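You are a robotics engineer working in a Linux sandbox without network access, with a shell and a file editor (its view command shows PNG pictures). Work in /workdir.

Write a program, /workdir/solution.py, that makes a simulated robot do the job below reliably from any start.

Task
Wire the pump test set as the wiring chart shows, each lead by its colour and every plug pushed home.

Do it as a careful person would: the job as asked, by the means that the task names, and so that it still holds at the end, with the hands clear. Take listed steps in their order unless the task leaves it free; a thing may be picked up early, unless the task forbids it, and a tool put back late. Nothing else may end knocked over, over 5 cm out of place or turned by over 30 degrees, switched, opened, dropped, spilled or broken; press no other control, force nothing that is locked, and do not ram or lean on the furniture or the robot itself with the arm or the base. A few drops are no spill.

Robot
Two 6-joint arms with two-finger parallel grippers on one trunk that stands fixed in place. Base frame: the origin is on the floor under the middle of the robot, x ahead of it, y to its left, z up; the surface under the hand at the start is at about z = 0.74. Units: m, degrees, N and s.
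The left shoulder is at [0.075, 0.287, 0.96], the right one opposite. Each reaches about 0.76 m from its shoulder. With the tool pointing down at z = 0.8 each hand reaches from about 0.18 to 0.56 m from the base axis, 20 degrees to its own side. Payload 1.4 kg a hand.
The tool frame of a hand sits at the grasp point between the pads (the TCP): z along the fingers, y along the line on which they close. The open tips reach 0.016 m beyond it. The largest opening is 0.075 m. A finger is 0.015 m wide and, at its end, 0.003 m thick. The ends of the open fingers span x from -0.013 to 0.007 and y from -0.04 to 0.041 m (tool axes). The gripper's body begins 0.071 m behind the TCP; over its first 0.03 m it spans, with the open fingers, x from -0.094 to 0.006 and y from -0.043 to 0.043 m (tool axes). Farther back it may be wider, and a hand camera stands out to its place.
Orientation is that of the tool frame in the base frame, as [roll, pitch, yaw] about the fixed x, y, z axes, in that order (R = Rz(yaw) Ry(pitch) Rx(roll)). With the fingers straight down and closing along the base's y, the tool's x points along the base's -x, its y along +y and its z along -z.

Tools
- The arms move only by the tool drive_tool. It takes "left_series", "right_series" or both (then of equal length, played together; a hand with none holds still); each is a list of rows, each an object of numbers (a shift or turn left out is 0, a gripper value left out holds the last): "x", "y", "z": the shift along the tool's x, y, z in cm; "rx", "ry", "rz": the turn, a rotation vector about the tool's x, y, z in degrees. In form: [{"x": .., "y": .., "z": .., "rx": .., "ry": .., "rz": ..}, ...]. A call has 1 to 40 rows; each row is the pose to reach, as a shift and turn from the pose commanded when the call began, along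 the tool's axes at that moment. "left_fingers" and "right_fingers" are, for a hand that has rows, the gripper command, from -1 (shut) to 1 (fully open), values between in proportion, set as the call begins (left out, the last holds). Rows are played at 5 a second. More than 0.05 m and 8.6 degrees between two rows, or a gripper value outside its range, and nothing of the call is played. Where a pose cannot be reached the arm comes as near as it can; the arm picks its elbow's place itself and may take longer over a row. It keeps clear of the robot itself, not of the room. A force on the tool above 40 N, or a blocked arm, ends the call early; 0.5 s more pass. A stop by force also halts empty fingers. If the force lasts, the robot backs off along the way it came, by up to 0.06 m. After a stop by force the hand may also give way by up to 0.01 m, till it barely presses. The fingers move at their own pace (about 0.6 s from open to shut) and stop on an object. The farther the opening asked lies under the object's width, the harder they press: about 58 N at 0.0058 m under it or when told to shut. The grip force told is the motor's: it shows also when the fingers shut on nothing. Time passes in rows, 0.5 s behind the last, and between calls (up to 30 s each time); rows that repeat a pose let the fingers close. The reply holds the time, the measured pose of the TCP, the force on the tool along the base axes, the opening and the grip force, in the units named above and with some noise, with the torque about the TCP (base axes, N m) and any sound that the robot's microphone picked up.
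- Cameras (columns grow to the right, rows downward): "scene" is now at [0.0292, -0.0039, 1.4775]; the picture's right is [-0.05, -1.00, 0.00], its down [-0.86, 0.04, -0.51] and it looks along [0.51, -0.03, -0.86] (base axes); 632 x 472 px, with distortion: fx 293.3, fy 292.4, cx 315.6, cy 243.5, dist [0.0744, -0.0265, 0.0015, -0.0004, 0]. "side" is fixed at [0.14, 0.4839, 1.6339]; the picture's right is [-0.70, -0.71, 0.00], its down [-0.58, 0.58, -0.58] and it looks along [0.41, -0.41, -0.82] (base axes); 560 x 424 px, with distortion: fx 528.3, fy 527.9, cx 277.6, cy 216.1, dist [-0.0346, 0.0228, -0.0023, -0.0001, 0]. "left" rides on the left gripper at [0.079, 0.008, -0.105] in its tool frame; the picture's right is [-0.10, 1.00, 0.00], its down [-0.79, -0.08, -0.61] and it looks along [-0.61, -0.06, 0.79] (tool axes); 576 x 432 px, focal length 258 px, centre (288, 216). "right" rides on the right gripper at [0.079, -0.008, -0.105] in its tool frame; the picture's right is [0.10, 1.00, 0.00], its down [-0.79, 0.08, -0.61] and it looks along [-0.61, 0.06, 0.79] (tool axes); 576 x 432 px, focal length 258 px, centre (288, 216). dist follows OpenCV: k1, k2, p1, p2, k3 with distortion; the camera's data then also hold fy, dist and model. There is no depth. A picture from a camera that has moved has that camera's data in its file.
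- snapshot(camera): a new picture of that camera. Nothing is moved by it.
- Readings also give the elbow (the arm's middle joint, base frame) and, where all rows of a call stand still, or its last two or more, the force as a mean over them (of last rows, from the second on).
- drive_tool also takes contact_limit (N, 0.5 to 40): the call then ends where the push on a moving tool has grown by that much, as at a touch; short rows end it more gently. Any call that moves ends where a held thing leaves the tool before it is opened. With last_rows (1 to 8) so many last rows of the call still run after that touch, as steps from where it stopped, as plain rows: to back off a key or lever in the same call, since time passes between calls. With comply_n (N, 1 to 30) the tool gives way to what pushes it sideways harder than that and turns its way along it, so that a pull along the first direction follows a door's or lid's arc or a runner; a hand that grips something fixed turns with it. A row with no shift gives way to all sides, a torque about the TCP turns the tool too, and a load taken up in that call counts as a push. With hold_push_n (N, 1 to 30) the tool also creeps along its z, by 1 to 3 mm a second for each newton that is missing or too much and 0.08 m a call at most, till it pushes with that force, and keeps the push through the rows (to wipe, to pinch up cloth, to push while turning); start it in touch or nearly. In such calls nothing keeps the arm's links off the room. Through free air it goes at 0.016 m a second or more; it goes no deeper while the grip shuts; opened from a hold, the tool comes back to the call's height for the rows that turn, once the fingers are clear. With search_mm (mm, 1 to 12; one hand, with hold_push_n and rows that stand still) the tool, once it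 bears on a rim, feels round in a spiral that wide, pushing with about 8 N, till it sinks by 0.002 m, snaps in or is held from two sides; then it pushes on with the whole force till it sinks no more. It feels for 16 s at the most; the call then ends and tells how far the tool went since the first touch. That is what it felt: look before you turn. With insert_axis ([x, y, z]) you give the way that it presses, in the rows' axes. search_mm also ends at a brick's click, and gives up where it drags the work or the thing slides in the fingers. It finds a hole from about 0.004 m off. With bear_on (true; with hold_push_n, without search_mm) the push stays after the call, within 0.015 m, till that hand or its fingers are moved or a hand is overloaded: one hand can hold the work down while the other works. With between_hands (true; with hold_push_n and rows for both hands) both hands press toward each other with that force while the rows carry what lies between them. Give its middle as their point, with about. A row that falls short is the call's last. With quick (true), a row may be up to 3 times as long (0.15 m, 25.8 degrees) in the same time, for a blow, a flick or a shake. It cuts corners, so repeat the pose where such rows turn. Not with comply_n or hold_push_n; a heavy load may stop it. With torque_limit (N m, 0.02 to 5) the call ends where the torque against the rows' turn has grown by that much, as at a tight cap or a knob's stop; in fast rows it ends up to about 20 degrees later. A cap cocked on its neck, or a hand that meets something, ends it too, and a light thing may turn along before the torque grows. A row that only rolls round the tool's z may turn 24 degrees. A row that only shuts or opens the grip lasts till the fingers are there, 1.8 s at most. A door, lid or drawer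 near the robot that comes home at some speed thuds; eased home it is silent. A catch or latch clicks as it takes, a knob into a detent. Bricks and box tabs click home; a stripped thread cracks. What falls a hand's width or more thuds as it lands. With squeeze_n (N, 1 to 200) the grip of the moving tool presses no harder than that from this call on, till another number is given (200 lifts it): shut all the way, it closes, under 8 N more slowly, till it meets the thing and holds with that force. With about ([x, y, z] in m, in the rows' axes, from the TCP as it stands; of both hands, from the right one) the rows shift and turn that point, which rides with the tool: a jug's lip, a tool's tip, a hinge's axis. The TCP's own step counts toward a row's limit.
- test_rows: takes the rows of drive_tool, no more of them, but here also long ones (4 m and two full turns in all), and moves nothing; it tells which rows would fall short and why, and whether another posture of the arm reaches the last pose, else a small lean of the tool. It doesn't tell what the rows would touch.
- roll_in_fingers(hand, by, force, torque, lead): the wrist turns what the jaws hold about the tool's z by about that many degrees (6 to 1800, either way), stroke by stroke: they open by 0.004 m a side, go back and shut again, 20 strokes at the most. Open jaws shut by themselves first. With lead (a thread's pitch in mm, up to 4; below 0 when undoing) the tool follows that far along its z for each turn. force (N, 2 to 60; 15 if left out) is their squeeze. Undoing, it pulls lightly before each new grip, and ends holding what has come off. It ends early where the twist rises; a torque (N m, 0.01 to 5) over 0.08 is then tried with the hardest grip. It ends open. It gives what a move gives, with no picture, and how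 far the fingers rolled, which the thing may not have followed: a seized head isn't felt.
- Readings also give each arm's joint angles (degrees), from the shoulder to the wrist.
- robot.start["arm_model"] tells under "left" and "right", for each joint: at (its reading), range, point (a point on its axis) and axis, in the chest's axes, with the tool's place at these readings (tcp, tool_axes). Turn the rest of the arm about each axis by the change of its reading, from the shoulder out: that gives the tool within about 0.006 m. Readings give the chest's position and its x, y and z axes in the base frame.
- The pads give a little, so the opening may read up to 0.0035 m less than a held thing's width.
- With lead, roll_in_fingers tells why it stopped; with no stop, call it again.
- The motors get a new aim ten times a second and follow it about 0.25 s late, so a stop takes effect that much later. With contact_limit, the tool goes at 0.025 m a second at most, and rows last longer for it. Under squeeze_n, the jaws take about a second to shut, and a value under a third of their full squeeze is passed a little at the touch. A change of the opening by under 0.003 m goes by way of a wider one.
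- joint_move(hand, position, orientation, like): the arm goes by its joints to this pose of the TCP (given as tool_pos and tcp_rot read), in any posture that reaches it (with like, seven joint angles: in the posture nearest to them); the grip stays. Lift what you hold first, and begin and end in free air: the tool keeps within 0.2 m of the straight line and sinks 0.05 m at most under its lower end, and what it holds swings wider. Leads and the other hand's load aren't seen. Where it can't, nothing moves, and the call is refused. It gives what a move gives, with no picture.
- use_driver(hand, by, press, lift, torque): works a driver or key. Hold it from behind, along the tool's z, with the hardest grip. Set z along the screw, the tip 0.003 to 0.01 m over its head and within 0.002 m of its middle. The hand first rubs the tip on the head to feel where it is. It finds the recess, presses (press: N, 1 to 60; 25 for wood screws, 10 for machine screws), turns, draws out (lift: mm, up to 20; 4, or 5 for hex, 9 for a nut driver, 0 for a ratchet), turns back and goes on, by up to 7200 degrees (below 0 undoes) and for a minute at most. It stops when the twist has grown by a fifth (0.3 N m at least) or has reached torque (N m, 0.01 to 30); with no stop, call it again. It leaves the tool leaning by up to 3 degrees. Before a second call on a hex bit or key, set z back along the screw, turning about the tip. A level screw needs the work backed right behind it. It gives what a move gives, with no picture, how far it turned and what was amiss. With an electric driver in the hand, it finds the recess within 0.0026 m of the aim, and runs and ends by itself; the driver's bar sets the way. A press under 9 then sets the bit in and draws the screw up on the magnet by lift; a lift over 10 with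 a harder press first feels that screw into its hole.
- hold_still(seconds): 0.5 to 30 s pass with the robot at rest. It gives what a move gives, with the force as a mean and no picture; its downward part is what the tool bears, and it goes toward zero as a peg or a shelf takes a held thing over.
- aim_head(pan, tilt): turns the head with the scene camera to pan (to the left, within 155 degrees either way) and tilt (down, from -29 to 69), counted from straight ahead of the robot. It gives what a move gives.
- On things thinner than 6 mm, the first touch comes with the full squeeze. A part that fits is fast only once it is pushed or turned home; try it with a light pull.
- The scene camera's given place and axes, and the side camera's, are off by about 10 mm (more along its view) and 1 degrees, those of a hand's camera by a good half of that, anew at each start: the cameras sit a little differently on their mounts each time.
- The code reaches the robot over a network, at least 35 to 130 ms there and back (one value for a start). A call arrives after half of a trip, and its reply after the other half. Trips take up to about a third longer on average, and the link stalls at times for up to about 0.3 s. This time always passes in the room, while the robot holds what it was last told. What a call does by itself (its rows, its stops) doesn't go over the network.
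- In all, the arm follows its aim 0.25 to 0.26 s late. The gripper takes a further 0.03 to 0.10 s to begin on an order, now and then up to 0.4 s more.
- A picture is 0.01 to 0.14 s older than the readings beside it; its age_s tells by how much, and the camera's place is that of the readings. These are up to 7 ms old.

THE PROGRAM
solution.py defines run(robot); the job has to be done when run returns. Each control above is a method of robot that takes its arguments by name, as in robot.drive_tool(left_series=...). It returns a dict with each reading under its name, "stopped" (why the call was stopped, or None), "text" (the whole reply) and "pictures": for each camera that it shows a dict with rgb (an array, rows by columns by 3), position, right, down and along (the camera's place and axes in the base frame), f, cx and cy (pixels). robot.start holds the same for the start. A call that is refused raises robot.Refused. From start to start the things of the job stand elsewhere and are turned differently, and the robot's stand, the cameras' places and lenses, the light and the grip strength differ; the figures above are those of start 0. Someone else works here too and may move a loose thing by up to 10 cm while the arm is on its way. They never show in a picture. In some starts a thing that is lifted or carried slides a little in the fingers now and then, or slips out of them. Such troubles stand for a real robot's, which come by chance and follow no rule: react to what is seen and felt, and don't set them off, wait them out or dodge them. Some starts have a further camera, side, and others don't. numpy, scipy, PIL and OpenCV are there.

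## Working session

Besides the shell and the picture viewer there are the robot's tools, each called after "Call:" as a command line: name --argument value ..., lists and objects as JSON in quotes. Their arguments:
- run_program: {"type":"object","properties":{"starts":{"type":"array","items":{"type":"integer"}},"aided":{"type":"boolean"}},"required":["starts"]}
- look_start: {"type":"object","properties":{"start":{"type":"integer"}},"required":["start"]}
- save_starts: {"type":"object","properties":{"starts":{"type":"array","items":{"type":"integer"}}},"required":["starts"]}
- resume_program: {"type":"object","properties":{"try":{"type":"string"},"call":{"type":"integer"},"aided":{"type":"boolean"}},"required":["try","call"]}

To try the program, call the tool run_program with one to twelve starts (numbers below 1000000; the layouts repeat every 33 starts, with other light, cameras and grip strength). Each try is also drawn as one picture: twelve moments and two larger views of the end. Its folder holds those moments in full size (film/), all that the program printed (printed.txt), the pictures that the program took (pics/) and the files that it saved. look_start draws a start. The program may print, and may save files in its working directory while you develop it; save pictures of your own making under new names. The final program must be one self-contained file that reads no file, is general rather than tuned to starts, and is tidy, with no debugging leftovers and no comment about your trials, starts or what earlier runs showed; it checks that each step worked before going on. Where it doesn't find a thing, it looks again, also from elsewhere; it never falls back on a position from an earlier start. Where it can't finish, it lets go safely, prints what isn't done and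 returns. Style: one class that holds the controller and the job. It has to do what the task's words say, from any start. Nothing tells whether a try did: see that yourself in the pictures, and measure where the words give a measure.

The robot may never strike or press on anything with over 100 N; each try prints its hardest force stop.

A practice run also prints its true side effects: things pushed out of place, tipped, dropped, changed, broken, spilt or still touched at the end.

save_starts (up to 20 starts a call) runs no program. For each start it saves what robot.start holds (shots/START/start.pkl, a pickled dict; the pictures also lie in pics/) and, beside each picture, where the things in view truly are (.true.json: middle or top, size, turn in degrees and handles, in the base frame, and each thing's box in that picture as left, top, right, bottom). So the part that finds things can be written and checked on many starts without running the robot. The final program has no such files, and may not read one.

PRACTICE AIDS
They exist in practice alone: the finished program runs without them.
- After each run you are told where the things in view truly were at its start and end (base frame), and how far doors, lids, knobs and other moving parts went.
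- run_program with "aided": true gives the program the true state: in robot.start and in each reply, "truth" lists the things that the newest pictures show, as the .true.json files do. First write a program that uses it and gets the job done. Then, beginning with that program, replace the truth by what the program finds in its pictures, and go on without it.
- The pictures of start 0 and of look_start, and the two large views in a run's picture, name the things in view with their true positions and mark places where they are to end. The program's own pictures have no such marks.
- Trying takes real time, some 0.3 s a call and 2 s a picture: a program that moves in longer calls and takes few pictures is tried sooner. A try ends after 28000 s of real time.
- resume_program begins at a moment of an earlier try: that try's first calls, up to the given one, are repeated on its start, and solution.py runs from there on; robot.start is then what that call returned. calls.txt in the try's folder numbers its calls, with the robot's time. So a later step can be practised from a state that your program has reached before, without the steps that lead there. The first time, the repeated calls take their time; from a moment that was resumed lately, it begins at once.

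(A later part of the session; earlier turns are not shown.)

View /workdir/v/a.png

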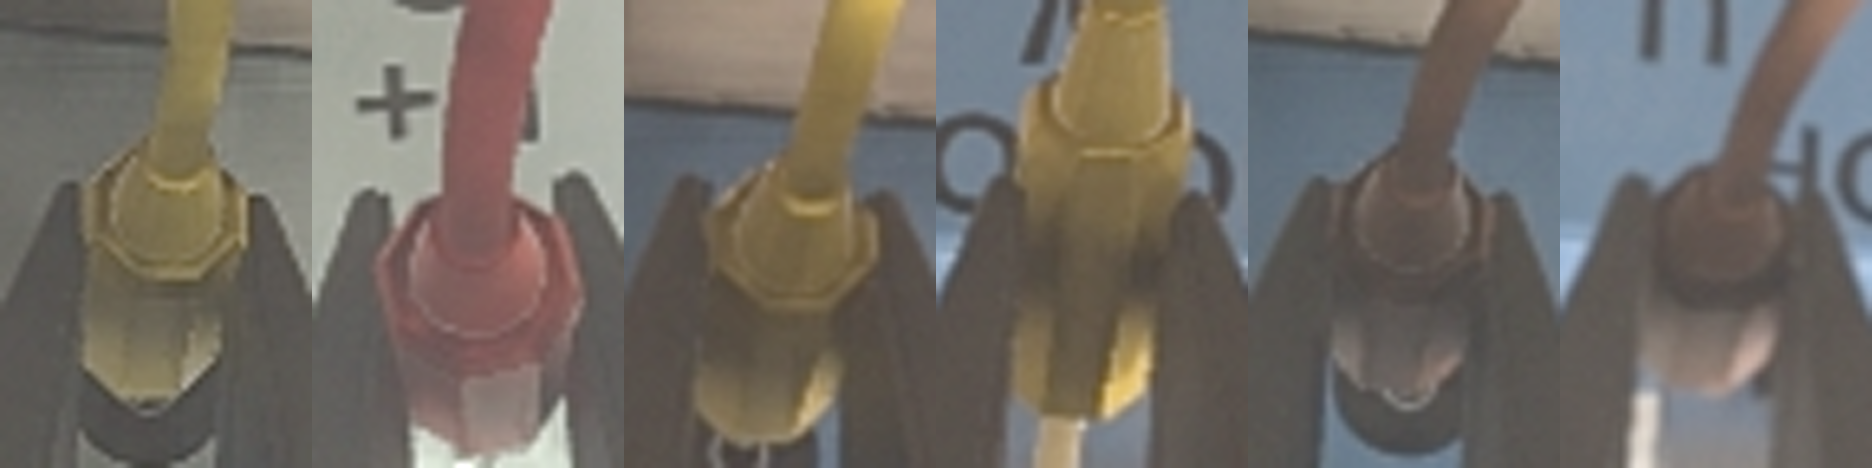

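```bash
cd /workdir && ls && cat build.sh && cat src/p1_head.py src/p2_arm.py
```

```text
__pycache__
build.sh
dev
old
pics
runs
shots
solution.py
src
start0
v
#!/bin/bash
cd /workdir; cat src/p*.py > v/dev.py; grep -v '^ *self\.debug' v/dev.py > v/final.py
if [ "$1" = final ]; then cp v/final.py solution.py; else cat v/dev.py dev/wrap.py > solution.py; fi
python3 -m py_compile solution.py && wc -l solution.py
"""Wire the pump test set: find the boxes, read their labels, and plug in five leads.

Poses are 4 x 4 matrices. A plug's frame lies where its pin leaves the body, a socket's
frame on the panel; both have x along the pin and z up, so they coincide when it is home.
"""
from collections import Counter
from itertools import product
from types import SimpleNamespace as Record

import cv2
import numpy as np
from numpy.linalg import inv, norm
from scipy import fft
from scipy.optimize import linear_sum_assignment
from scipy.spatial.transform import Rotation

HANDS = ("left", "right")
SIDE = {"left": 1, "right": -1}
TABLE = 0.74

# The arms: joint stiffness (N m / rad), how far a joint's reading may be off and its play
# (rad), and a posture from which inverse kinematics starts.
STIFFNESS = np.array([80, 80, 80, 10, 10, 10])
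JOINT_ERROR, JOINT_PLAY = np.radians([1, 1.3, 1.3, 2, 2, 2.2]), np.radians(0.4)
POSTURE = np.radians([0, 25, 110, 20, 90, 0])

# The wiring chart: the two sockets of each lead.
CHART = {
    "red": (("ARRAY", "*"), ("CONTROLLER", "P+")),
    "black": (("ARRAY", "_"), ("CONTROLLER", "P-")),
    "brown": (("CONTROLLER", "U"), ("MOTOR", "U")),
    "blue": (("CONTROLLER", "V"), ("MOTOR", "V")),
    "yellow": (("CONTROLLER", "W"), ("MOTOR", "W")),
}

# Front panels: width, sockets from left to right, and the labels to be found over them.
PANELS = {
    "ARRAY": (0.096, (0.021, -0.021), ("*", "_")),
    "CONTROLLER": (0.234, (0.09, 0.05, -0.01, -0.05, -0.09), ("P+", "P-", "U", "V", "W")),
    "MOTOR": (0.136, (0.042, 0.0, -0.042), ("U", "V", "W")),
}
# What stands on a box: how far behind its panel that begins, and how high above the sockets.
ROOFS = {"ARRAY": (0, 0.054), "CONTROLLER": (0.004, 0.074), "MOTOR": (0.015, 0.1)}
SOCKET_HEIGHT, SOCKET_RADIUS, PANEL_TOP = 0.045, 0.009, 0.054
LABEL_LINE, TITLE_LINE, INK_PIXEL = 0.0147, 0.0355, 0.00025
LETTER_UNITS = {"ARRAY": 0.000965, "CONTROLLER": 0.00094, "MOTOR": 0.00094}

# A plug: its pin, and its body, boot and cable as prisms of (sides, (x, radius), (x, radius)).
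PIN, BODY, PLUG_RADIUS, LEAD = 0.016, 0.03, 0.0063, 0.486
PLUG_PARTS = ((8, (0, 0.0064), (-BODY, 0.0068)), (16, (-BODY, 0.0046), (-0.043, 0.0026)),
              (16, (-0.043, 0.0024), (-0.049, 0.0024)))
PLUG_BLOCK = (-0.05, -0.007, -0.007), (0.002, 0.007, 0.007)

# How each colour differs from the bench in log(R/G), log(G/B): direction and strength.
TINTS = {"red": (-3, 0.9), "black": (-126, 0.25), "brown": (26, 0.28), "blue": (-133, 0.9),
         "yellow": (89, 0.95)}
VEIL, FAINT_EDGE = 20, 0.012
# How clear a sighting of a plug has to be to be followed, to be noted, and to end the search.
FAINT, LIKELY, CERTAIN = 0.62, 0.95, 1.3

# The strip of the bench that is mapped, in cells of this size.
CELL = 0.002
BENCH = np.mgrid[0.16:0.56:CELL, -0.7:0.76:CELL, TABLE + PLUG_RADIUS:1:1][..., 0].transpose(1, 2, 0)

# One finger in the tool frame, with y counted outward from its pad.
FINGER_BACK = np.array([(0.004, 0.0022, 0.0155), (0.004, 0.007, -0.0114), (0.004, 0.0098, -0.0194),
                        (0.004, 0.0188, -0.0407), (0.003, 0.026, -0.054), (0.003, 0.026, -0.068)])
FINGER_FRONT = np.array([(0.003, 0, 0.0157), (-0.0074, 0, 0.0155), (-0.0205, 0, 0.0009),
                         (-0.0437, 0.001, -0.0276), (-0.064, 0, -0.041), (-0.089, 0, -0.048)])
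# The gripper's body and the camera, as opposite corners.
HAND_BLOCKS = (((-0.094, -0.044, -0.13), (0.006, 0.044, -0.071)),
               ((0.052, -0.028, -0.14), (0.1, 0.028, -0.095)))
FULL_GAP, PICK_GAP, GRIP_GAPS = 0.075, 0.024, (0.009, 0.0138)

# A plug is held with the fingers tilted along it and its front this far ahead of the TCP.
TILT, OVERHANG, GRIP_POINT = 37, 0.029, (-0.022, 0, 0)
# Where the pin feels for the hole, in mm to the left of and above the socket's middle as seen.
FEELING = ((0, -1.5), (0, -1.5), (0, -3.5), (0, 1), (2.5, -1.5), (-2.5, -1.5), (0, -5.5))
# The push that feels for it, as (advance, force).
PROBE = ((0.007, 1), (0.011, 5), (0.016, 10), (0.017, 16), (0.017, 16), (0.014, 0))
# The pushes that follow, as (force, upward or downward lean, how deep the pin has to be by then).
SHOVES = ((24, 5, 0.003), (27, 9, 0.006), (30, 11, 0.008), (30, 12, 0.009))
# Each attempt at a job adds to its trouble; with this much it is given up.
HOPELESS = 120


def arc(x, y, a, b, start, end):
    angles = np.radians(np.linspace(start, end, 16))
    return list(zip(x + a * np.cos(angles), y + b * np.sin(angles)))


def bowl(low, right):
    bend = arc(right - 3.4, (12.95 + low) / 2, 3.4, (12.95 - low) / 2, 90, -90)
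    return [(2.8, 12.95), *bend, (2.8, low)]


# The lettering of the panels as (advance, strokes); "*" and "_" are a lone plus and minus.
STEM = [(2.85, -2), (2.85, 16)]
GLYPHS = {
    "A": (14.8, [[(1.3, -2), (7.4, 14.4), (13.5, -2)], [(4, 4.7), (11, 4.7)]]),
    "C": (14.8, [arc(7.9, 7.05, 5.6, 6.1, 30, 330)]),
    "E": (13.7, [STEM, [(2.8, 12.95), (11.2, 12.95)], [(2.8, 7.1), (10.6, 7.1)],
                 [(2.8, 1.15), (11.6, 1.15)]]),
    "L": (12.5, [STEM, [(2.8, 1.15), (10.7, 1.15)]]),
    "M": (17.1, [STEM, [(3.4, 15), (8.5, 0.2), (13.7, 15)], [(14.3, -2), (14.3, 16)]]),
    "N": (14.8, [STEM, [(3, 14), (11.9, 0)], [(12.1, -2), (12.1, 16)]]),
    "O": (15.9, [arc(7.95, 7.05, 5.65, 6.1, 0, 180), arc(7.95, 7.05, 5.65, 6.1, 180, 360)]),
    "P": (13.7, [STEM, bowl(6.1, 11.5)]),
    "R": (14.8, [STEM, bowl(6.5, 12.1), [(8.8, 6.3), (13.8, -2)]]),
    "T": (12.5, [[(6.25, -2), (6.25, 13)], [(1.5, 12.95), (11, 12.95)]]),
    "U": (14.8, [[(2.7, 16), *arc(7.4, 5.2, 4.7, 4.2, 180, 360), (12.1, 16)]]),
    "V": (13.7, [[(1, 16), (6.85, 0), (12.7, 16)]]),
    "W": (19.3, [[(1.1, 16), (5.4, -0.4), (9.65, 14.4), (13.9, -0.4), (18.2, 16)]]),
    "Y": (11.8, [[(-1.1, 16), (4.95, 6.2), (11, 16)], [(4.95, 6.2), (4.95, -2)]]),
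    "+": (12.0, [[(2, 6.8), (10, 6.8)], [(6, 2.8), (6, 10.8)]]),
    "-": (6.8, [[(2, 5.3), (4.8, 5.3)]]),
    "*": (12.4, [[(1.6, 7.7), (10.4, 7.7)], [(6, 3.3), (6, 12.1)]]),
    "_": (12.0, [[(1, 6.65), (11, 6.65)]]),
}


def frame(position=(0, 0, 0), yaw=0.0, roll=0.0, tilt=0.0):
    """A pose turned to the left by yaw, rolled about its x, then with its x raised by tilt."""
    pose = np.eye(4)
    pose[:3, :3] = Rotation.from_euler("ZXY", [yaw, roll, -tilt], degrees=True).as_matrix()
    pose[:3, 3] = position
    return pose


def hand_frame(position, yaw=0.0, roll=0.0, tilt=0.0):
    """A tool pose: fingers straight down at tilt 0, pointing along yaw at tilt 90."""
    return frame(position, yaw, roll, tilt) @ np.diag([-1.0, 1, -1, 1])


def hand_angles(pose):
    """The yaw, roll and tilt of a tool pose."""
    turn = Rotation.from_matrix(pose[:3, :3] * [-1, 1, -1])
    return turn.as_euler("ZXY", degrees=True) * [1, 1, -1]


def twist(step):
    pose = np.eye(4)
    pose[:3, :3], pose[:3, 3] = Rotation.from_rotvec(step[3:6]).as_matrix(), step[:3]
    return pose


def untwist(pose):
    return np.r_[pose[:3, 3], Rotation.from_matrix(pose[:3, :3]).as_rotvec()]


def carry(pose, points):
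    return np.asarray(points) @ pose[:3, :3].T + pose[:3, 3]


def heading(pose):
    return np.degrees(np.arctan2(pose[1, 0], pose[0, 0]))


def doubt(millimetres, degrees):
    """The covariance of a pose, along and about its own axes."""
    return np.diag(np.r_[np.ones(3) * millimetres / 1000, np.ones(3) * np.radians(degrees)] ** 2)


def project(view, points):
    local = (np.asarray(points) - view.eye[:3, 3]) @ view.eye[:3, :3]
    return view.centre + view.focal * local[..., :2] / np.maximum(local[..., 2:], 1e-3)


def sample(image, pixels):
    grid = np.clip(pixels, -9, 9999).astype(np.float32).reshape(len(pixels), -1, 2)
    values = cv2.remap(image, grid, None, cv2.INTER_LINEAR, borderMode=cv2.BORDER_REPLICATE)
    return values.reshape(pixels.shape[:-1] + image.shape[2:])


def correlate(image, template):
    """The sum of a template's products with each window of an image, over all channels."""
    size = [fft.next_fast_len(count, True) for count in image.shape[:2]]
    whole, part = (fft.rfft2(np.atleast_3d(each), size, axes=(0, 1)) for each in (image, template))
    rows, columns = np.subtract(image.shape[:2], template.shape[:2]) + 1
    return fft.irfft2(np.einsum("ijk,ijk->ij", whole, part.conj()), size)[:rows, :columns]


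def resemble(image, template):
    """The correlation coefficient of a template with each window of an image."""
    template, mean = template - template.mean(), np.full_like(template, 1 / template.size)
    variance = np.maximum(correlate(image ** 2, mean) - correlate(image, mean) ** 2, 0) + 1e-6
    return correlate(image, template) / norm(template) / np.sqrt(variance * template.size)


def segments(line, length):
    """Cut a polyline into pieces of about that length: (starts, ends)."""
    cuts = [np.linspace(a, b, max(2, int(round(norm(b - a) / length)) + 1))
            for a, b in zip(line[:-1], line[1:])]
    return np.vstack([cut[:-1] for cut in cuts]), np.vstack([cut[1:] for cut in cuts])


def ramp(value, zero, one):
    return np.clip((value - zero) / (one - zero), 0, 1)


def raised(pose, height, back=0.0):
    return frame((-back, 0, height)) @ pose


def middle(plug_pose):
    return carry(plug_pose, (-BODY / 2, 0, 0))


def corners(low, high):
    return np.array(list(product(*zip(low, high))))


class Setback(Exception):
    """A step did not work out."""


class Wiring:
    """The controller of both arms and the wiring job."""

    def __init__(self, robot):
        self.robot, self.reply = robot, robot.start
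        self.arms = {hand: self.load_arm(hand) for hand in HANDS}
        # What is learnt on the way: each arm's joint errors, then each box's x, y and yaw.
        self.state = np.zeros(21)
        self.state_cov = np.diag(np.r_[JOINT_ERROR, JOINT_ERROR, (0.1, 0.1, 0.02) * 3] ** 2)
        self.boxes, self.sockets, self.plugs, self.ghosts = {}, [], [], []
        self.clutter = np.ones(BENCH.shape[:2], np.float32)
        # The hands that are free, the leads drawn out so far, and what has failed how badly.
        self.hands, self.draws, self.trouble, self.sounds = HANDS, [], Counter(), ""

    # ------------------------------------------------------------------ arms

    def load_arm(self, hand):
        start = self.robot.start
        model, chest = start["arm_model"][hand], frame(start["chest position"])
        chest[:3, :3] = np.transpose(start["chest axes"])
        used = np.flatnonzero(norm(model["axis"], axis=1) > 0.5)
        axes = np.array(model["axis"])[used] @ chest[:3, :3].T
        tool = frame(model["tcp"])
        tool[:3, :3] = Rotation.from_matrix(np.transpose(model["tool_axes"])).as_matrix()
        mount = inv(self.read_pose(hand)) @ self.camera_pose(start["pictures"][hand])
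        return Record(used=used, at=np.radians(model["at"])[used], tool=chest @ tool,
                      limits=np.radians(model["range"])[used].T, told_mount=mount, mount=mount,
                      points=carry(chest, model["point"])[used], slot=6 * HANDS.index(hand) + np.arange(6),
                      axes=axes / norm(axes, axis=1, keepdims=True))

    def read_pose(self, hand):
        pose = frame(self.reply[hand + "_tool_pos"])
        pose[:3, :3] = Rotation.from_euler("xyz", self.reply[hand + "_tcp_rot"], True).as_matrix()
        return pose

    def angles(self, hand):
        return np.radians(self.reply[hand + "_joint angles"])[self.arms[hand].used]

    def gap(self, hand):
        return self.reply[hand + "_finger_gap"]

    def holding(self, hand):
        return self.gap(hand) > 0.003 and self.reply[hand + "_finger_force"] > 20

    def forward(self, hand, angles, point=(0, 0, 0)):
        """The tool's pose at these joint angles, and the Jacobian of a point on the tool."""
        arm, pose, links = self.arms[hand], np.eye(4), np.tile(np.eye(4), (6, 1, 1))
        links[:, :3, :3] = Rotation.from_rotvec(arm.axes * (angles - arm.at)[:, None]).as_matrix()
        links[:, :3, 3] = arm.points - np.einsum("nij,nj->ni", links[:, :3, :3], arm.points)
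        points, axes = [], []
        for link, origin, axis in zip(links, arm.points, arm.axes):
            pose = pose @ link
            points.append(carry(pose, origin))
            axes.append(pose[:3, :3] @ axis)
        pose = pose @ arm.tool
        return pose, np.hstack([np.cross(axes, carry(pose, point) - points), axes]).T

    def inverse(self, hand, target, angles=POSTURE):
        """The joint angles for a tool pose, and the degrees they keep from their limits."""
        weights = np.array([1, 1, 1, 0.2, 0.2, 0.2])
        for _ in range(25):
            pose, slopes = self.forward(hand, angles)
            error = weights * np.r_[(target - pose)[:3, 3], untwist(target @ inv(pose))[3:]]
            if norm(error) < 5e-5:
                return angles, self.margin(hand, angles)
            slopes = weights[:, None] * slopes
            step = np.linalg.solve(slopes.T @ slopes + 1e-4 * np.eye(6), slopes.T @ error)
            angles = angles + step * min(1, 0.5 / np.abs(step).max())
        return angles, -90

    def margin(self, hand, angles):
        low, high = self.arms[hand].limits
        return np.degrees(np.minimum(angles - low, high - angles).min())

    def correction(self, hand, angles, state):
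        """What takes the tool's pose as read to where the tool truly is."""
        truly = self.forward(hand, angles + state[self.arms[hand].slot])[0]
        return truly @ inv(self.forward(hand, angles)[0])

    def pose(self, hand):
        return self.correction(hand, self.angles(hand), self.state) @ self.read_pose(hand)

    def as_read(self, hand, pose):
        """What the readings will tell when the tool truly has this pose."""
        angles = self.inverse(hand, pose, self.angles(hand))[0] - self.state[self.arms[hand].slot]
        return inv(self.correction(hand, angles, self.state)) @ pose

    def learn(self, hand, noise, misfit):
        """A Kalman update of the state, by a misfit that would be zero if it were right."""
        rest = misfit(self.state)
        slopes = np.transpose([(misfit(self.state + step) - rest) / 1e-5 for step in np.eye(21) * 1e-5])
        play = slopes[:, self.arms[hand].slot] * JOINT_PLAY
        spread = slopes @ self.state_cov @ slopes.T + noise + play @ play.T
        surprise = rest @ np.linalg.solve(spread, rest) / len(rest)
        self.debug3 = surprise
        gain = self.state_cov @ slopes.T @ inv(spread) / max(1, surprise / 3)
        self.state = self.state - gain @ rest
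        self.state_cov = self.state_cov - gain @ slopes @ self.state_cov

    def play(self, hand, steps, **options):
        """Drive a hand through poses that are given in its present tool frame."""
        units = np.r_[np.full(3, 100), np.full(3, np.degrees(1))]
        rows = [dict(zip(("x", "y", "z", "rx", "ry", "rz"), (untwist(step) * units).tolist()))
                for step in steps]
        try:
            self.reply = self.robot.drive_tool(**{hand + "_series": rows}, **options)
        except self.robot.Refused as refusal:
            raise Setback(f"a move of the {hand} hand was refused ({refusal})") from refusal
        self.sounds += str(self.reply.get("heard", ""))

    def set_gap(self, hand, width):
        if abs(self.gap(hand) - width) > 0.002:
            self.play(hand, [np.eye(4)], **{hand + "_fingers": 2 * width / FULL_GAP - 1})

    @staticmethod
    def path(poses, pace=1.0):
        """Evenly spaced tool poses from the first of these poses through the others."""
        points, rows = [np.r_[pose[:3, 3], hand_angles(pose)] for pose in poses], []
        for start, end in zip(points, points[1:]):
            count = max(norm((end - start)[:3]) / 0.03, np.abs(end - start)[3:].sum() / 8) / pace
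            rows += [hand_frame(point[:3], *point[3:])
                     for point in np.linspace(start, end, int(count) + 2)[1:]]
        return rows

    def move(self, hand, *poses, pace=1.0):
        """Move through poses; with a lead in hand in short stretches, in case it catches."""
        way = [self.read_pose(hand)] + [self.as_read(hand, pose) for pose in poses]
        rows = way[:1] + self.path(way, pace)
        stretch, allowed = (int(2 / pace), 0.035) if self.holding(hand) else (40, 0.055)
        for first in range(0, len(rows) - 1, stretch):
            start, *part = rows[first:first + stretch + 1]
            self.play(hand, [inv(start) @ row for row in part])
            if self.reply["stopped"]:
                raise Setback(f"the {hand} hand met something ({self.reply['stopped']})")
            if norm((self.read_pose(hand) - part[-1])[:3, 3]) > allowed:
                back = self.path([part[-1], self.read_pose(hand)])[:40]
                self.play(hand, [inv(part[-1]) @ row for row in back])
                raise Setback(f"the {hand} hand was held back")

    def settle(self, hand, target, tolerance, point=(0, 0, 0)):
        """Repeat a move until a point of the tool is there, in spite of sag and friction."""
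        for _ in range(6):
            error = inv(self.pose(hand)) @ target
            if norm(carry(error, point) - point) < tolerance and norm(untwist(error)[3:]) < 0.025:
                return
            self.move(hand, target, pace=0.4)

    def pressing(self, hand, angles, point, force):
        """The joint angles to aim at, so that the soft joints press with a force at a point."""
        return angles + self.forward(hand, angles, point)[1][:3].T @ force / STIFFNESS

    def push(self, hand, point, axes, stages, pace=1.0):
        """Press a point of the tool through stages of (advance, force ahead, leftward, upward)."""
        def aim(stage):
            there = self.inverse(hand, frame(axes[:3, 0] * stage[0]) @ start, angles)[0]
            there = self.pressing(hand, there, point, axes[:3, :3] @ stage[1:])
            return inv(start) @ self.forward(hand, there)[0]

        angles, steps, stages = self.angles(hand), [], np.array([(0, 0, 0, 0), *stages])
        start = self.forward(hand, angles)[0]
        for stage, following in zip(stages, stages[1:]):
            change = untwist(inv(aim(stage)) @ aim(following)) / pace
            count = max(norm(change[:3]) / 0.043, norm(change[3:]) / 0.135,
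                        abs(following[0] - stage[0]) / 0.0025)
            steps += map(aim, np.linspace(stage, following, int(count) + 2)[1:])
        self.play(hand, steps[:40])

    # ------------------------------------------------------------------ keeping clear

    def hand_points(self, gap):
        """Points along the edges of the fingers, the gripper's body and the camera."""
        lines = [self.finger(part, side, gap) for part in (FINGER_BACK, FINGER_FRONT) for side in (1, -1)]
        lines += [corners(*block)[[0, 1, 3, 2, 6, 7, 5, 4, 0, 2, 3, 7, 6, 4, 5, 1]] for block in HAND_BLOCKS]
        return np.vstack([np.r_[segments(line, 0.01)[0], line] for line in lines])

    def fingertip_level(self, pose, gap):
        tips = np.r_[FINGER_BACK[:1], FINGER_FRONT[:2]]
        return min(carry(pose, self.finger(tips, side, gap))[:, 2].min() for side in (1, -1))

    def blocks(self):
        """The boxes and the plugs in them, as (pose, lower corner, upper corner)."""
        for name, box in self.boxes.items():
            pose, half, (behind, top) = self.box_pose(box), PANELS[name][0] / 2 + 0.002, ROOFS[name]
            yield pose, (0, -half, -SOCKET_HEIGHT), (0.1, half, PANEL_TOP)
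            yield pose, (behind, -half, 0), (0.1, half, top)
        for socket in self.sockets:
            if socket.done:
                yield self.socket_pose(socket), *PLUG_BLOCK

    def clearances(self, poses, points):
        """For each tool pose, how near these points of the hand come to a box or a plug in one."""
        cloud, gaps = np.array([carry(pose, points) for pose in poses]), [np.ones(len(poses))]
        for pose, low, high in self.blocks():
            local = carry(inv(pose), cloud)
            gaps.append(norm(local - np.clip(local, low, high), axis=2).min(axis=1))
        return np.min(gaps, axis=0)

    def within_reach(self, hand, pose):
        """The pose, drawn toward the middle of the arm's range as far as it has to be."""
        inward = np.r_[(0.27, 0.29 * SIDE[hand]) - pose[:2, 3], 0]
        for share in np.arange(0, 0.7, 0.04):
            if self.inverse(hand, frame(share * inward) @ pose)[1] > 1:
                return frame(share * inward) @ pose
        return pose

    def travel(self, hand, goal, load=np.zeros((0, 3))):
        """Go to a pose by the most direct way that is clear, with an idle other hand parked."""
        for other in set(self.hands) - {hand}:
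            self.park(other)
        start, points = self.pose(hand), np.r_[self.hand_points(self.gap(hand)), load]
        wanted, best = min(0.03, 0.9 * self.clearances([start, goal], points).min()), (-1, None)
        for lift in (None, (0.01, 0.03), (0.02, 0.06), (0.06, 0.03), (0.06, 0.09), (0.11, 0.05)):
            way = [self.within_reach(hand, raised(end, *lift)) for end in (start, goal) if lift] + [goal]
            room = self.clearances(self.path([start, *way], 0.5), points).min()
            best = max(best, (room, way), key=lambda option: option[0])
            if room >= wanted:
                break
        self.move(hand, *best[1])

    def park(self, hand):
        start, goal = self.pose(hand), hand_frame((0.25, 0.42 * SIDE[hand], 0.96), tilt=10)
        if norm(start[:3, 3] - goal[:3, 3]) > 0.05:
            self.move(hand, self.within_reach(hand, raised(start, max(0, 0.91 - start[2, 3]), 0.03)), goal)
```

```bash
cd /workdir && cat src/p3_see.py
```

```text
    # ------------------------------------------------------------------ seeing

    def look(self, hand):
        """A picture of a hand's camera with the tool's pose and a mask of the usable pixels."""
        picture = self.robot.snapshot(camera=hand)["pictures"][hand]
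        return self.make_view(hand, picture, self.gap(hand))

    @staticmethod
    def camera_pose(picture):
        pose = frame(picture["position"])
        axes = np.array([picture["right"], picture["down"], picture["along"]]).T
        pose[:3, :3] = Rotation.from_matrix(axes).as_matrix()
        return pose

    def make_view(self, hand, picture, gap):
        rgb = picture["rgb"].astype(np.float32)
        tones = np.log(np.maximum(cv2.GaussianBlur(rgb, (0, 0), 0.7) - VEIL, 6))
        view = Record(hand=hand, read=self.camera_pose(picture) @ inv(self.arms[hand].told_mount),
                      angles=self.angles(hand), focal=picture["f"], rgb=rgb,
                      centre=np.array([picture["cx"], picture["cy"]]), wood=None, grain=None,
                      dark=-np.log(rgb.mean(axis=2) + 5), chroma=-np.diff(tones, axis=2),
                      free=np.ones(rgb.shape[:2], np.float32))
        tool = self.place(view)
        view.free[:2] = view.free[-2:] = view.free[:, :2] = view.free[:, -2:] = 0
        for side in (1, -1):
            back, front = (self.finger(part, side, gap) for part in (FINGER_BACK, FINGER_FRONT))
            self.blank(view, carry(tool, np.r_[back[:3], front[:4]]))
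            self.blank(view, carry(tool, np.r_[back[2:], front[3:]]))
        body = np.array(list(product((0.008, -0.09), (-0.046, 0.046), (-0.058, -0.11))))
        self.blank(view, carry(tool, body))
        return view

    def place(self, view):
        """Set a view's tool and camera poses by the present calibration."""
        view.tool = self.correction(view.hand, view.angles, self.state) @ view.read
        view.eye = view.tool @ self.arms[view.hand].mount
        return view.tool

    @staticmethod
    def finger(points, side, gap):
        return (points + [0, gap / 2, 0]) * [1, side, 1]

    @staticmethod
    def blank(view, corners):
        """Mark the pixels behind a convex thing as unusable."""
        hull = cv2.convexHull(np.clip(project(view, corners), -9e3, 9e3).round().astype(np.int32))
        cv2.fillConvexPoly(view.free, hull, 0)
        cv2.polylines(view.free, [hull], True, 0, 4)

    @staticmethod
    def edge_pixels(view, pose, edges):
        """The middles and outward normals, in the picture, of a model's edge pieces."""
        start, end = (project(view, carry(pose, points)) for points in edges)
        along = (end - start) / np.maximum(norm(end - start, axis=1, keepdims=True), 1e-6)
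        return (start + end) / 2, along[:, ::-1] * [1, -1]

    def fit(self, view, image, outline, pose, cov, reaches, contrast, masked=True, guess=None,
            swell=0.4):
        """Refine a pose so that the model's outline lies on falling edges of the image.

        pose and cov are what is known beforehand. Returns the new pose, its covariance,
        and the share of the visible outline that has found its edge.
        """
        known, pose = pose, pose if guess is None else guess
        weight = np.zeros((7, 7))
        weight[:6, :6], weight[6, 6] = inv(cov), 1 / swell ** 2
        for reach in reaches:
            edges = outline(pose)
            pixels, normals = self.edge_pixels(view, pose, edges)
            steps = np.arange(-reach - 1, reach + 1.01, 0.25)
            lines = pixels[:, None] + steps[:, None] * normals[:, None]
            profile = sample(image, lines)
            fall, steps = profile[:, :-8] - profile[:, 8:], steps[4:-4]
            best = np.argmax(fall * (1 - 0.4 * (steps / reach) ** 2), axis=1)
            peak = fall[np.arange(len(best)), best]
            near = np.abs(steps - steps[best, None]) <= 1.25
            crest = np.maximum(fall - 0.6 * peak[:, None], 0) * near + 1e-9
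            offset = crest @ steps / crest.sum(axis=1)
            visible = np.ones(len(best), bool)
            if masked:
                visible = sample(view.free, pixels[:, None])[:, 0] > 0.9
            found = visible & (peak > contrast) & (best > 0) & (best < len(steps) - 1)
            middles = (edges[0] + edges[1]) / 2
            moved = [project(view, carry(pose @ twist(step), middles)) for step in np.eye(6) * 1e-5]
            rest = project(view, carry(pose, middles))
            slopes = np.c_[np.sum((moved - rest) * normals, axis=2).T / 1e-5, np.ones(len(best))]
            pull, step = weight @ np.r_[untwist(inv(pose) @ known), 0], np.zeros(7)
            for _ in range(4):
                trust = found / (1 + ((offset - slopes @ step) / (0.4 * reach)) ** 2) ** 2
                information = slopes.T @ (trust[:, None] * slopes) + weight
                step = np.linalg.solve(information, slopes.T @ (trust * offset) + pull)
            pose = pose @ twist(step)
        self.debug = pixels, normals, offset - slopes @ step, found, visible, step[6]
        matched = found & (np.abs(offset - slopes @ step) < 0.9)
        return pose, inv(information)[:6, :6], matched.sum() / max(visible.sum(), 12)

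    def slide(self, view, image, edges, pose, across, along, contrast):
        """Shift a model across and along the line of sight to its strongest edges."""
        sight = pose[:3, 3] - view.eye[:3, 3]
        scale = sight @ view.eye[:3, 2] / view.focal
        span = np.arange(-(across / scale // 1.5), across / scale // 1.5 + 1) * 1.5
        shifts, found = np.array(list(product(span, span))), []
        for depth in np.linspace(-along, along, 2 * round(along / 0.006) + 1):
            placed = frame(sight / norm(sight) * depth) @ pose
            pixels, normals = self.edge_pixels(view, placed, edges)
            inside, outside = (sample(image, shifts[:, None] + pixels + normals * step)
                               for step in (-2, 2))
            scores = np.clip((inside - outside) / contrast, -1, 1).mean(axis=1)
            shift = shifts[np.argmax(scores)] * scale * (1 + depth / norm(sight))
            found.append((scores.max(), frame(view.eye[:3, :2] @ shift) @ placed))
        return max(found, key=lambda item: item[0])

    def calibrate(self, view):
        """Find how the camera sits on the hand from the outline of the open fingers."""
        line, gap = np.r_[FINGER_BACK[3::-1], FINGER_FRONT[:4]], self.gap(view.hand)
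        pieces = [segments(self.finger(line, side, gap)[::-side], 0.002) for side in (1, -1)]
        edges = [np.vstack(part) for part in zip(*pieces)]
        _, guess = self.slide(view, view.dark, edges, view.tool, 0.02, 0.024, 0.3)
        tool, _, share = self.fit(view, view.dark, lambda pose: edges, view.tool, doubt(6, 0.4),
                                  (6, 4, 3, 2, 2), 0.1, masked=False, guess=guess)
        if share > 0.6:
            self.arms[view.hand].mount = inv(tool) @ view.eye
        return share > 0.6

    # ------------------------------------------------------------------ panels

    @staticmethod
    def draw_panel(name, labels):
        """The ink on a panel, from its top down to just below the sockets."""
        (width, places, _), unit = PANELS[name], LETTER_UNITS[name]
        ink = np.zeros((round((PANEL_TOP + 0.012) / INK_PIXEL), round(width / INK_PIXEL)), np.uint8)

        def pixels(points):
            spots = (np.array(points) * [1, -1] + [width / 2, PANEL_TOP]) / INK_PIXEL - 0.5
            return np.round(spots * 16).astype(np.int32)

        words = [(name, 0, TITLE_LINE)] + [(w, -y, LABEL_LINE) for w, y in zip(labels, places)]
        for word, middle, line in words:
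            layer = np.zeros_like(ink)
            left = middle - unit * sum(GLYPHS[letter][0] for letter in word) / 2
            for advance, strokes in map(GLYPHS.get, word):
                lines = [pixels(np.array(stroke) * unit + [left, line]) for stroke in strokes]
                cv2.polylines(layer, lines, False, 255, 9, cv2.LINE_AA, 4)
                left += advance * unit
            top, bottom = pixels([(0, line + 14.2 * unit), (0, line)])[:, 1] // 16 + 1
            ink[top:bottom] |= layer[top:bottom]
        for y in places:
            cv2.circle(ink, pixels((-y, 0)), int(SOCKET_RADIUS / INK_PIXEL * 16), 255, -1,
                       cv2.LINE_AA, 4)
        return ink.astype(np.float32) / 255

    def panel_model(self, name, labels=()):
        """A panel's ink as a template of 1 mm pixels and as edge pieces in its own frame."""
        ink = self.draw_panel(name, labels)
        fine = cv2.resize(cv2.GaussianBlur(ink, (0, 0), 1.2), None, fx=2, fy=2) > 0.5
        starts, ends = [], []
        for contour in cv2.findContours(fine.astype(np.uint8), cv2.RETR_LIST,
                                        cv2.CHAIN_APPROX_NONE)[0]:
            spots = (contour[::-12, 0] + 0.5) * INK_PIXEL / 2
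            line = np.c_[np.zeros(len(spots)), [PANELS[name][0] / 2, PANEL_TOP] - spots]
            starts.append(line)
            ends.append(np.roll(line, -1, axis=0))
        template = cv2.resize(ink, None, fx=0.25, fy=0.25, interpolation=cv2.INTER_AREA)
        return Record(name=name, labels=labels, edges=(np.vstack(starts), np.vstack(ends)),
                      slot=12 + 3 * list(PANELS).index(name) + np.arange(3),
                      template=cv2.GaussianBlur(template, (0, 0), 0.9))

    @staticmethod
    def rectify(view, pose, size, margin):
        """The ink that the picture shows on a panel's plane, in pixels of 1 mm."""
        (rows, columns), (wider, taller) = size, margin
        y, z = np.meshgrid(columns / 2 - 0.5 - np.arange(-wider, columns + wider),
                           PANEL_TOP * 1000 - 0.5 - np.arange(-taller, rows + taller))
        pixels = project(view, carry(pose, np.stack([0 * y, y, z], axis=2) / 1000))
        ink = cv2.morphologyEx(sample(view.dark, pixels), cv2.MORPH_TOPHAT, np.ones((21, 21)))
        return np.minimum(ink, 0.35) * sample(view.free, pixels)

    def match_panel(self, view, model, poses, margin):
        """Search the planes of these poses for a panel: (likeness, its pose)."""
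        found = []
        for pose in poses:
            ink = self.rectify(view, pose, model.template.shape, margin)
            _, score, _, spot = cv2.minMaxLoc(resemble(ink, model.template))
            found.append((score, pose @ frame(np.r_[0, np.subtract(margin, spot) / 1000])))
        return max(found, key=lambda item: item[0])

    def fit_panel(self, view, model, pose, cov, guess=None, reaches=(4, 3, 2.5, 2, 1.5, 1.5)):
        return self.fit(view, view.dark, lambda _: model.edges, pose, cov, reaches, 0.05,
                        guess=guess)

    def find_panel(self, view, name):
        """Look for a box anywhere ahead of the camera, read its labels, and note it."""
        model, (x, y, _) = self.panel_model(name), view.eye[:3, 3]
        planes = [frame((x + ahead, y, TABLE + SOCKET_HEIGHT), yaw, roll)
                  for ahead in np.arange(0.14, 0.40, 0.02) for yaw in (-18, -6, 6, 18)
                  for roll in (-3, 3)]
        score, pose = self.match_panel(view, model, planes, (200, 36))
        planes = [pose @ frame((ahead, 0, 0), yaw, roll) for ahead in np.linspace(-0.012, 0.012, 5)
                  for yaw in (-6, 0, 6) for roll in (-3, 0, 3)]
        score, pose = self.match_panel(view, model, planes, (12, 12))
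        if score < 0.5:
            return
        pose, _, share = self.fit_panel(view, model, pose, doubt(15, (3, 3, 8)))
        labels, lead = self.read_labels(view, name, pose)
        self.debug2 = score, share, lead, labels, pose
        if share > 0.6 and lead > 0.1:
            box = self.boxes[name] = self.panel_model(name, labels)
            self.state[box.slot[:2]] = pose[:2, 3]

    def box_pose(self, box, state=None):
        x, y, yaw = (self.state if state is None else state)[box.slot]
        return frame((x, y, TABLE + SOCKET_HEIGHT), np.degrees(yaw))

    def spot_panel(self, view, box, margin=30):
        """A known panel's pose and covariance as this view shows it, or None."""
        pose, steps = self.box_pose(box), np.linspace(-1, 1, 5) * margin / 30
        middles = project(view, carry(pose, box.edges[0]))
        if np.mean(sample(view.free, middles[None])) < 0.3:
            return None
        planes = [pose @ frame((0.02 * ahead, 0, 0), 4 * yaw, 4 * roll)
                  for ahead in steps for yaw in steps[::2] for roll in steps]
        score, guess = self.match_panel(view, box, planes, (margin, margin))
        pose, cov, share = self.fit_panel(view, box, pose, doubt(20, 6), guess)
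        self.debug2 = score, share
        return (pose, cov) if score > 0.4 and share > 0.6 else None

    def learn_panel(self, view, box, margin=30):
        """Improve the calibration and a box's place by this view; gives the panel as seen."""
        found = self.spot_panel(view, box, margin)
        if found is None:
            return None
        seen = inv(view.tool) @ found[0]
        self.learn(view.hand, found[1] + doubt(1.5, 0.7), lambda state: untwist(
            inv(self.correction(view.hand, view.angles, state) @ view.read @ seen)
            @ self.box_pose(box, state)))
        return self.place(view) @ seen

    def read_labels(self, view, name, pose):
        """The labels from left to right, and how far that reading leads any swap of two."""
        width, places, words = PANELS[name]
        scores = np.zeros((len(places), len(words)))
        for column, word in enumerate(words):
            template = self.panel_model(name, [word] * len(places)).template
            ink = self.rectify(view, pose, template.shape, (0, 0))
            for row, y in enumerate(places):
                middle = round((width / 2 - y) * 1000)
                scores[row, column] = resemble(ink[21:44, middle - 16:middle + 16],
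                                               template[23:42, middle - 14:middle + 14]).max()
        order = linear_sum_assignment(-scores)[1]
        scores = scores[:, order]
        swaps = np.diag(scores)[:, None] + np.diag(scores) - scores - scores.T
        lead = np.min(swaps + 9 * np.eye(len(order))) * (np.diag(scores).min() > 0.6)
        return [words[index] for index in order], lead
```

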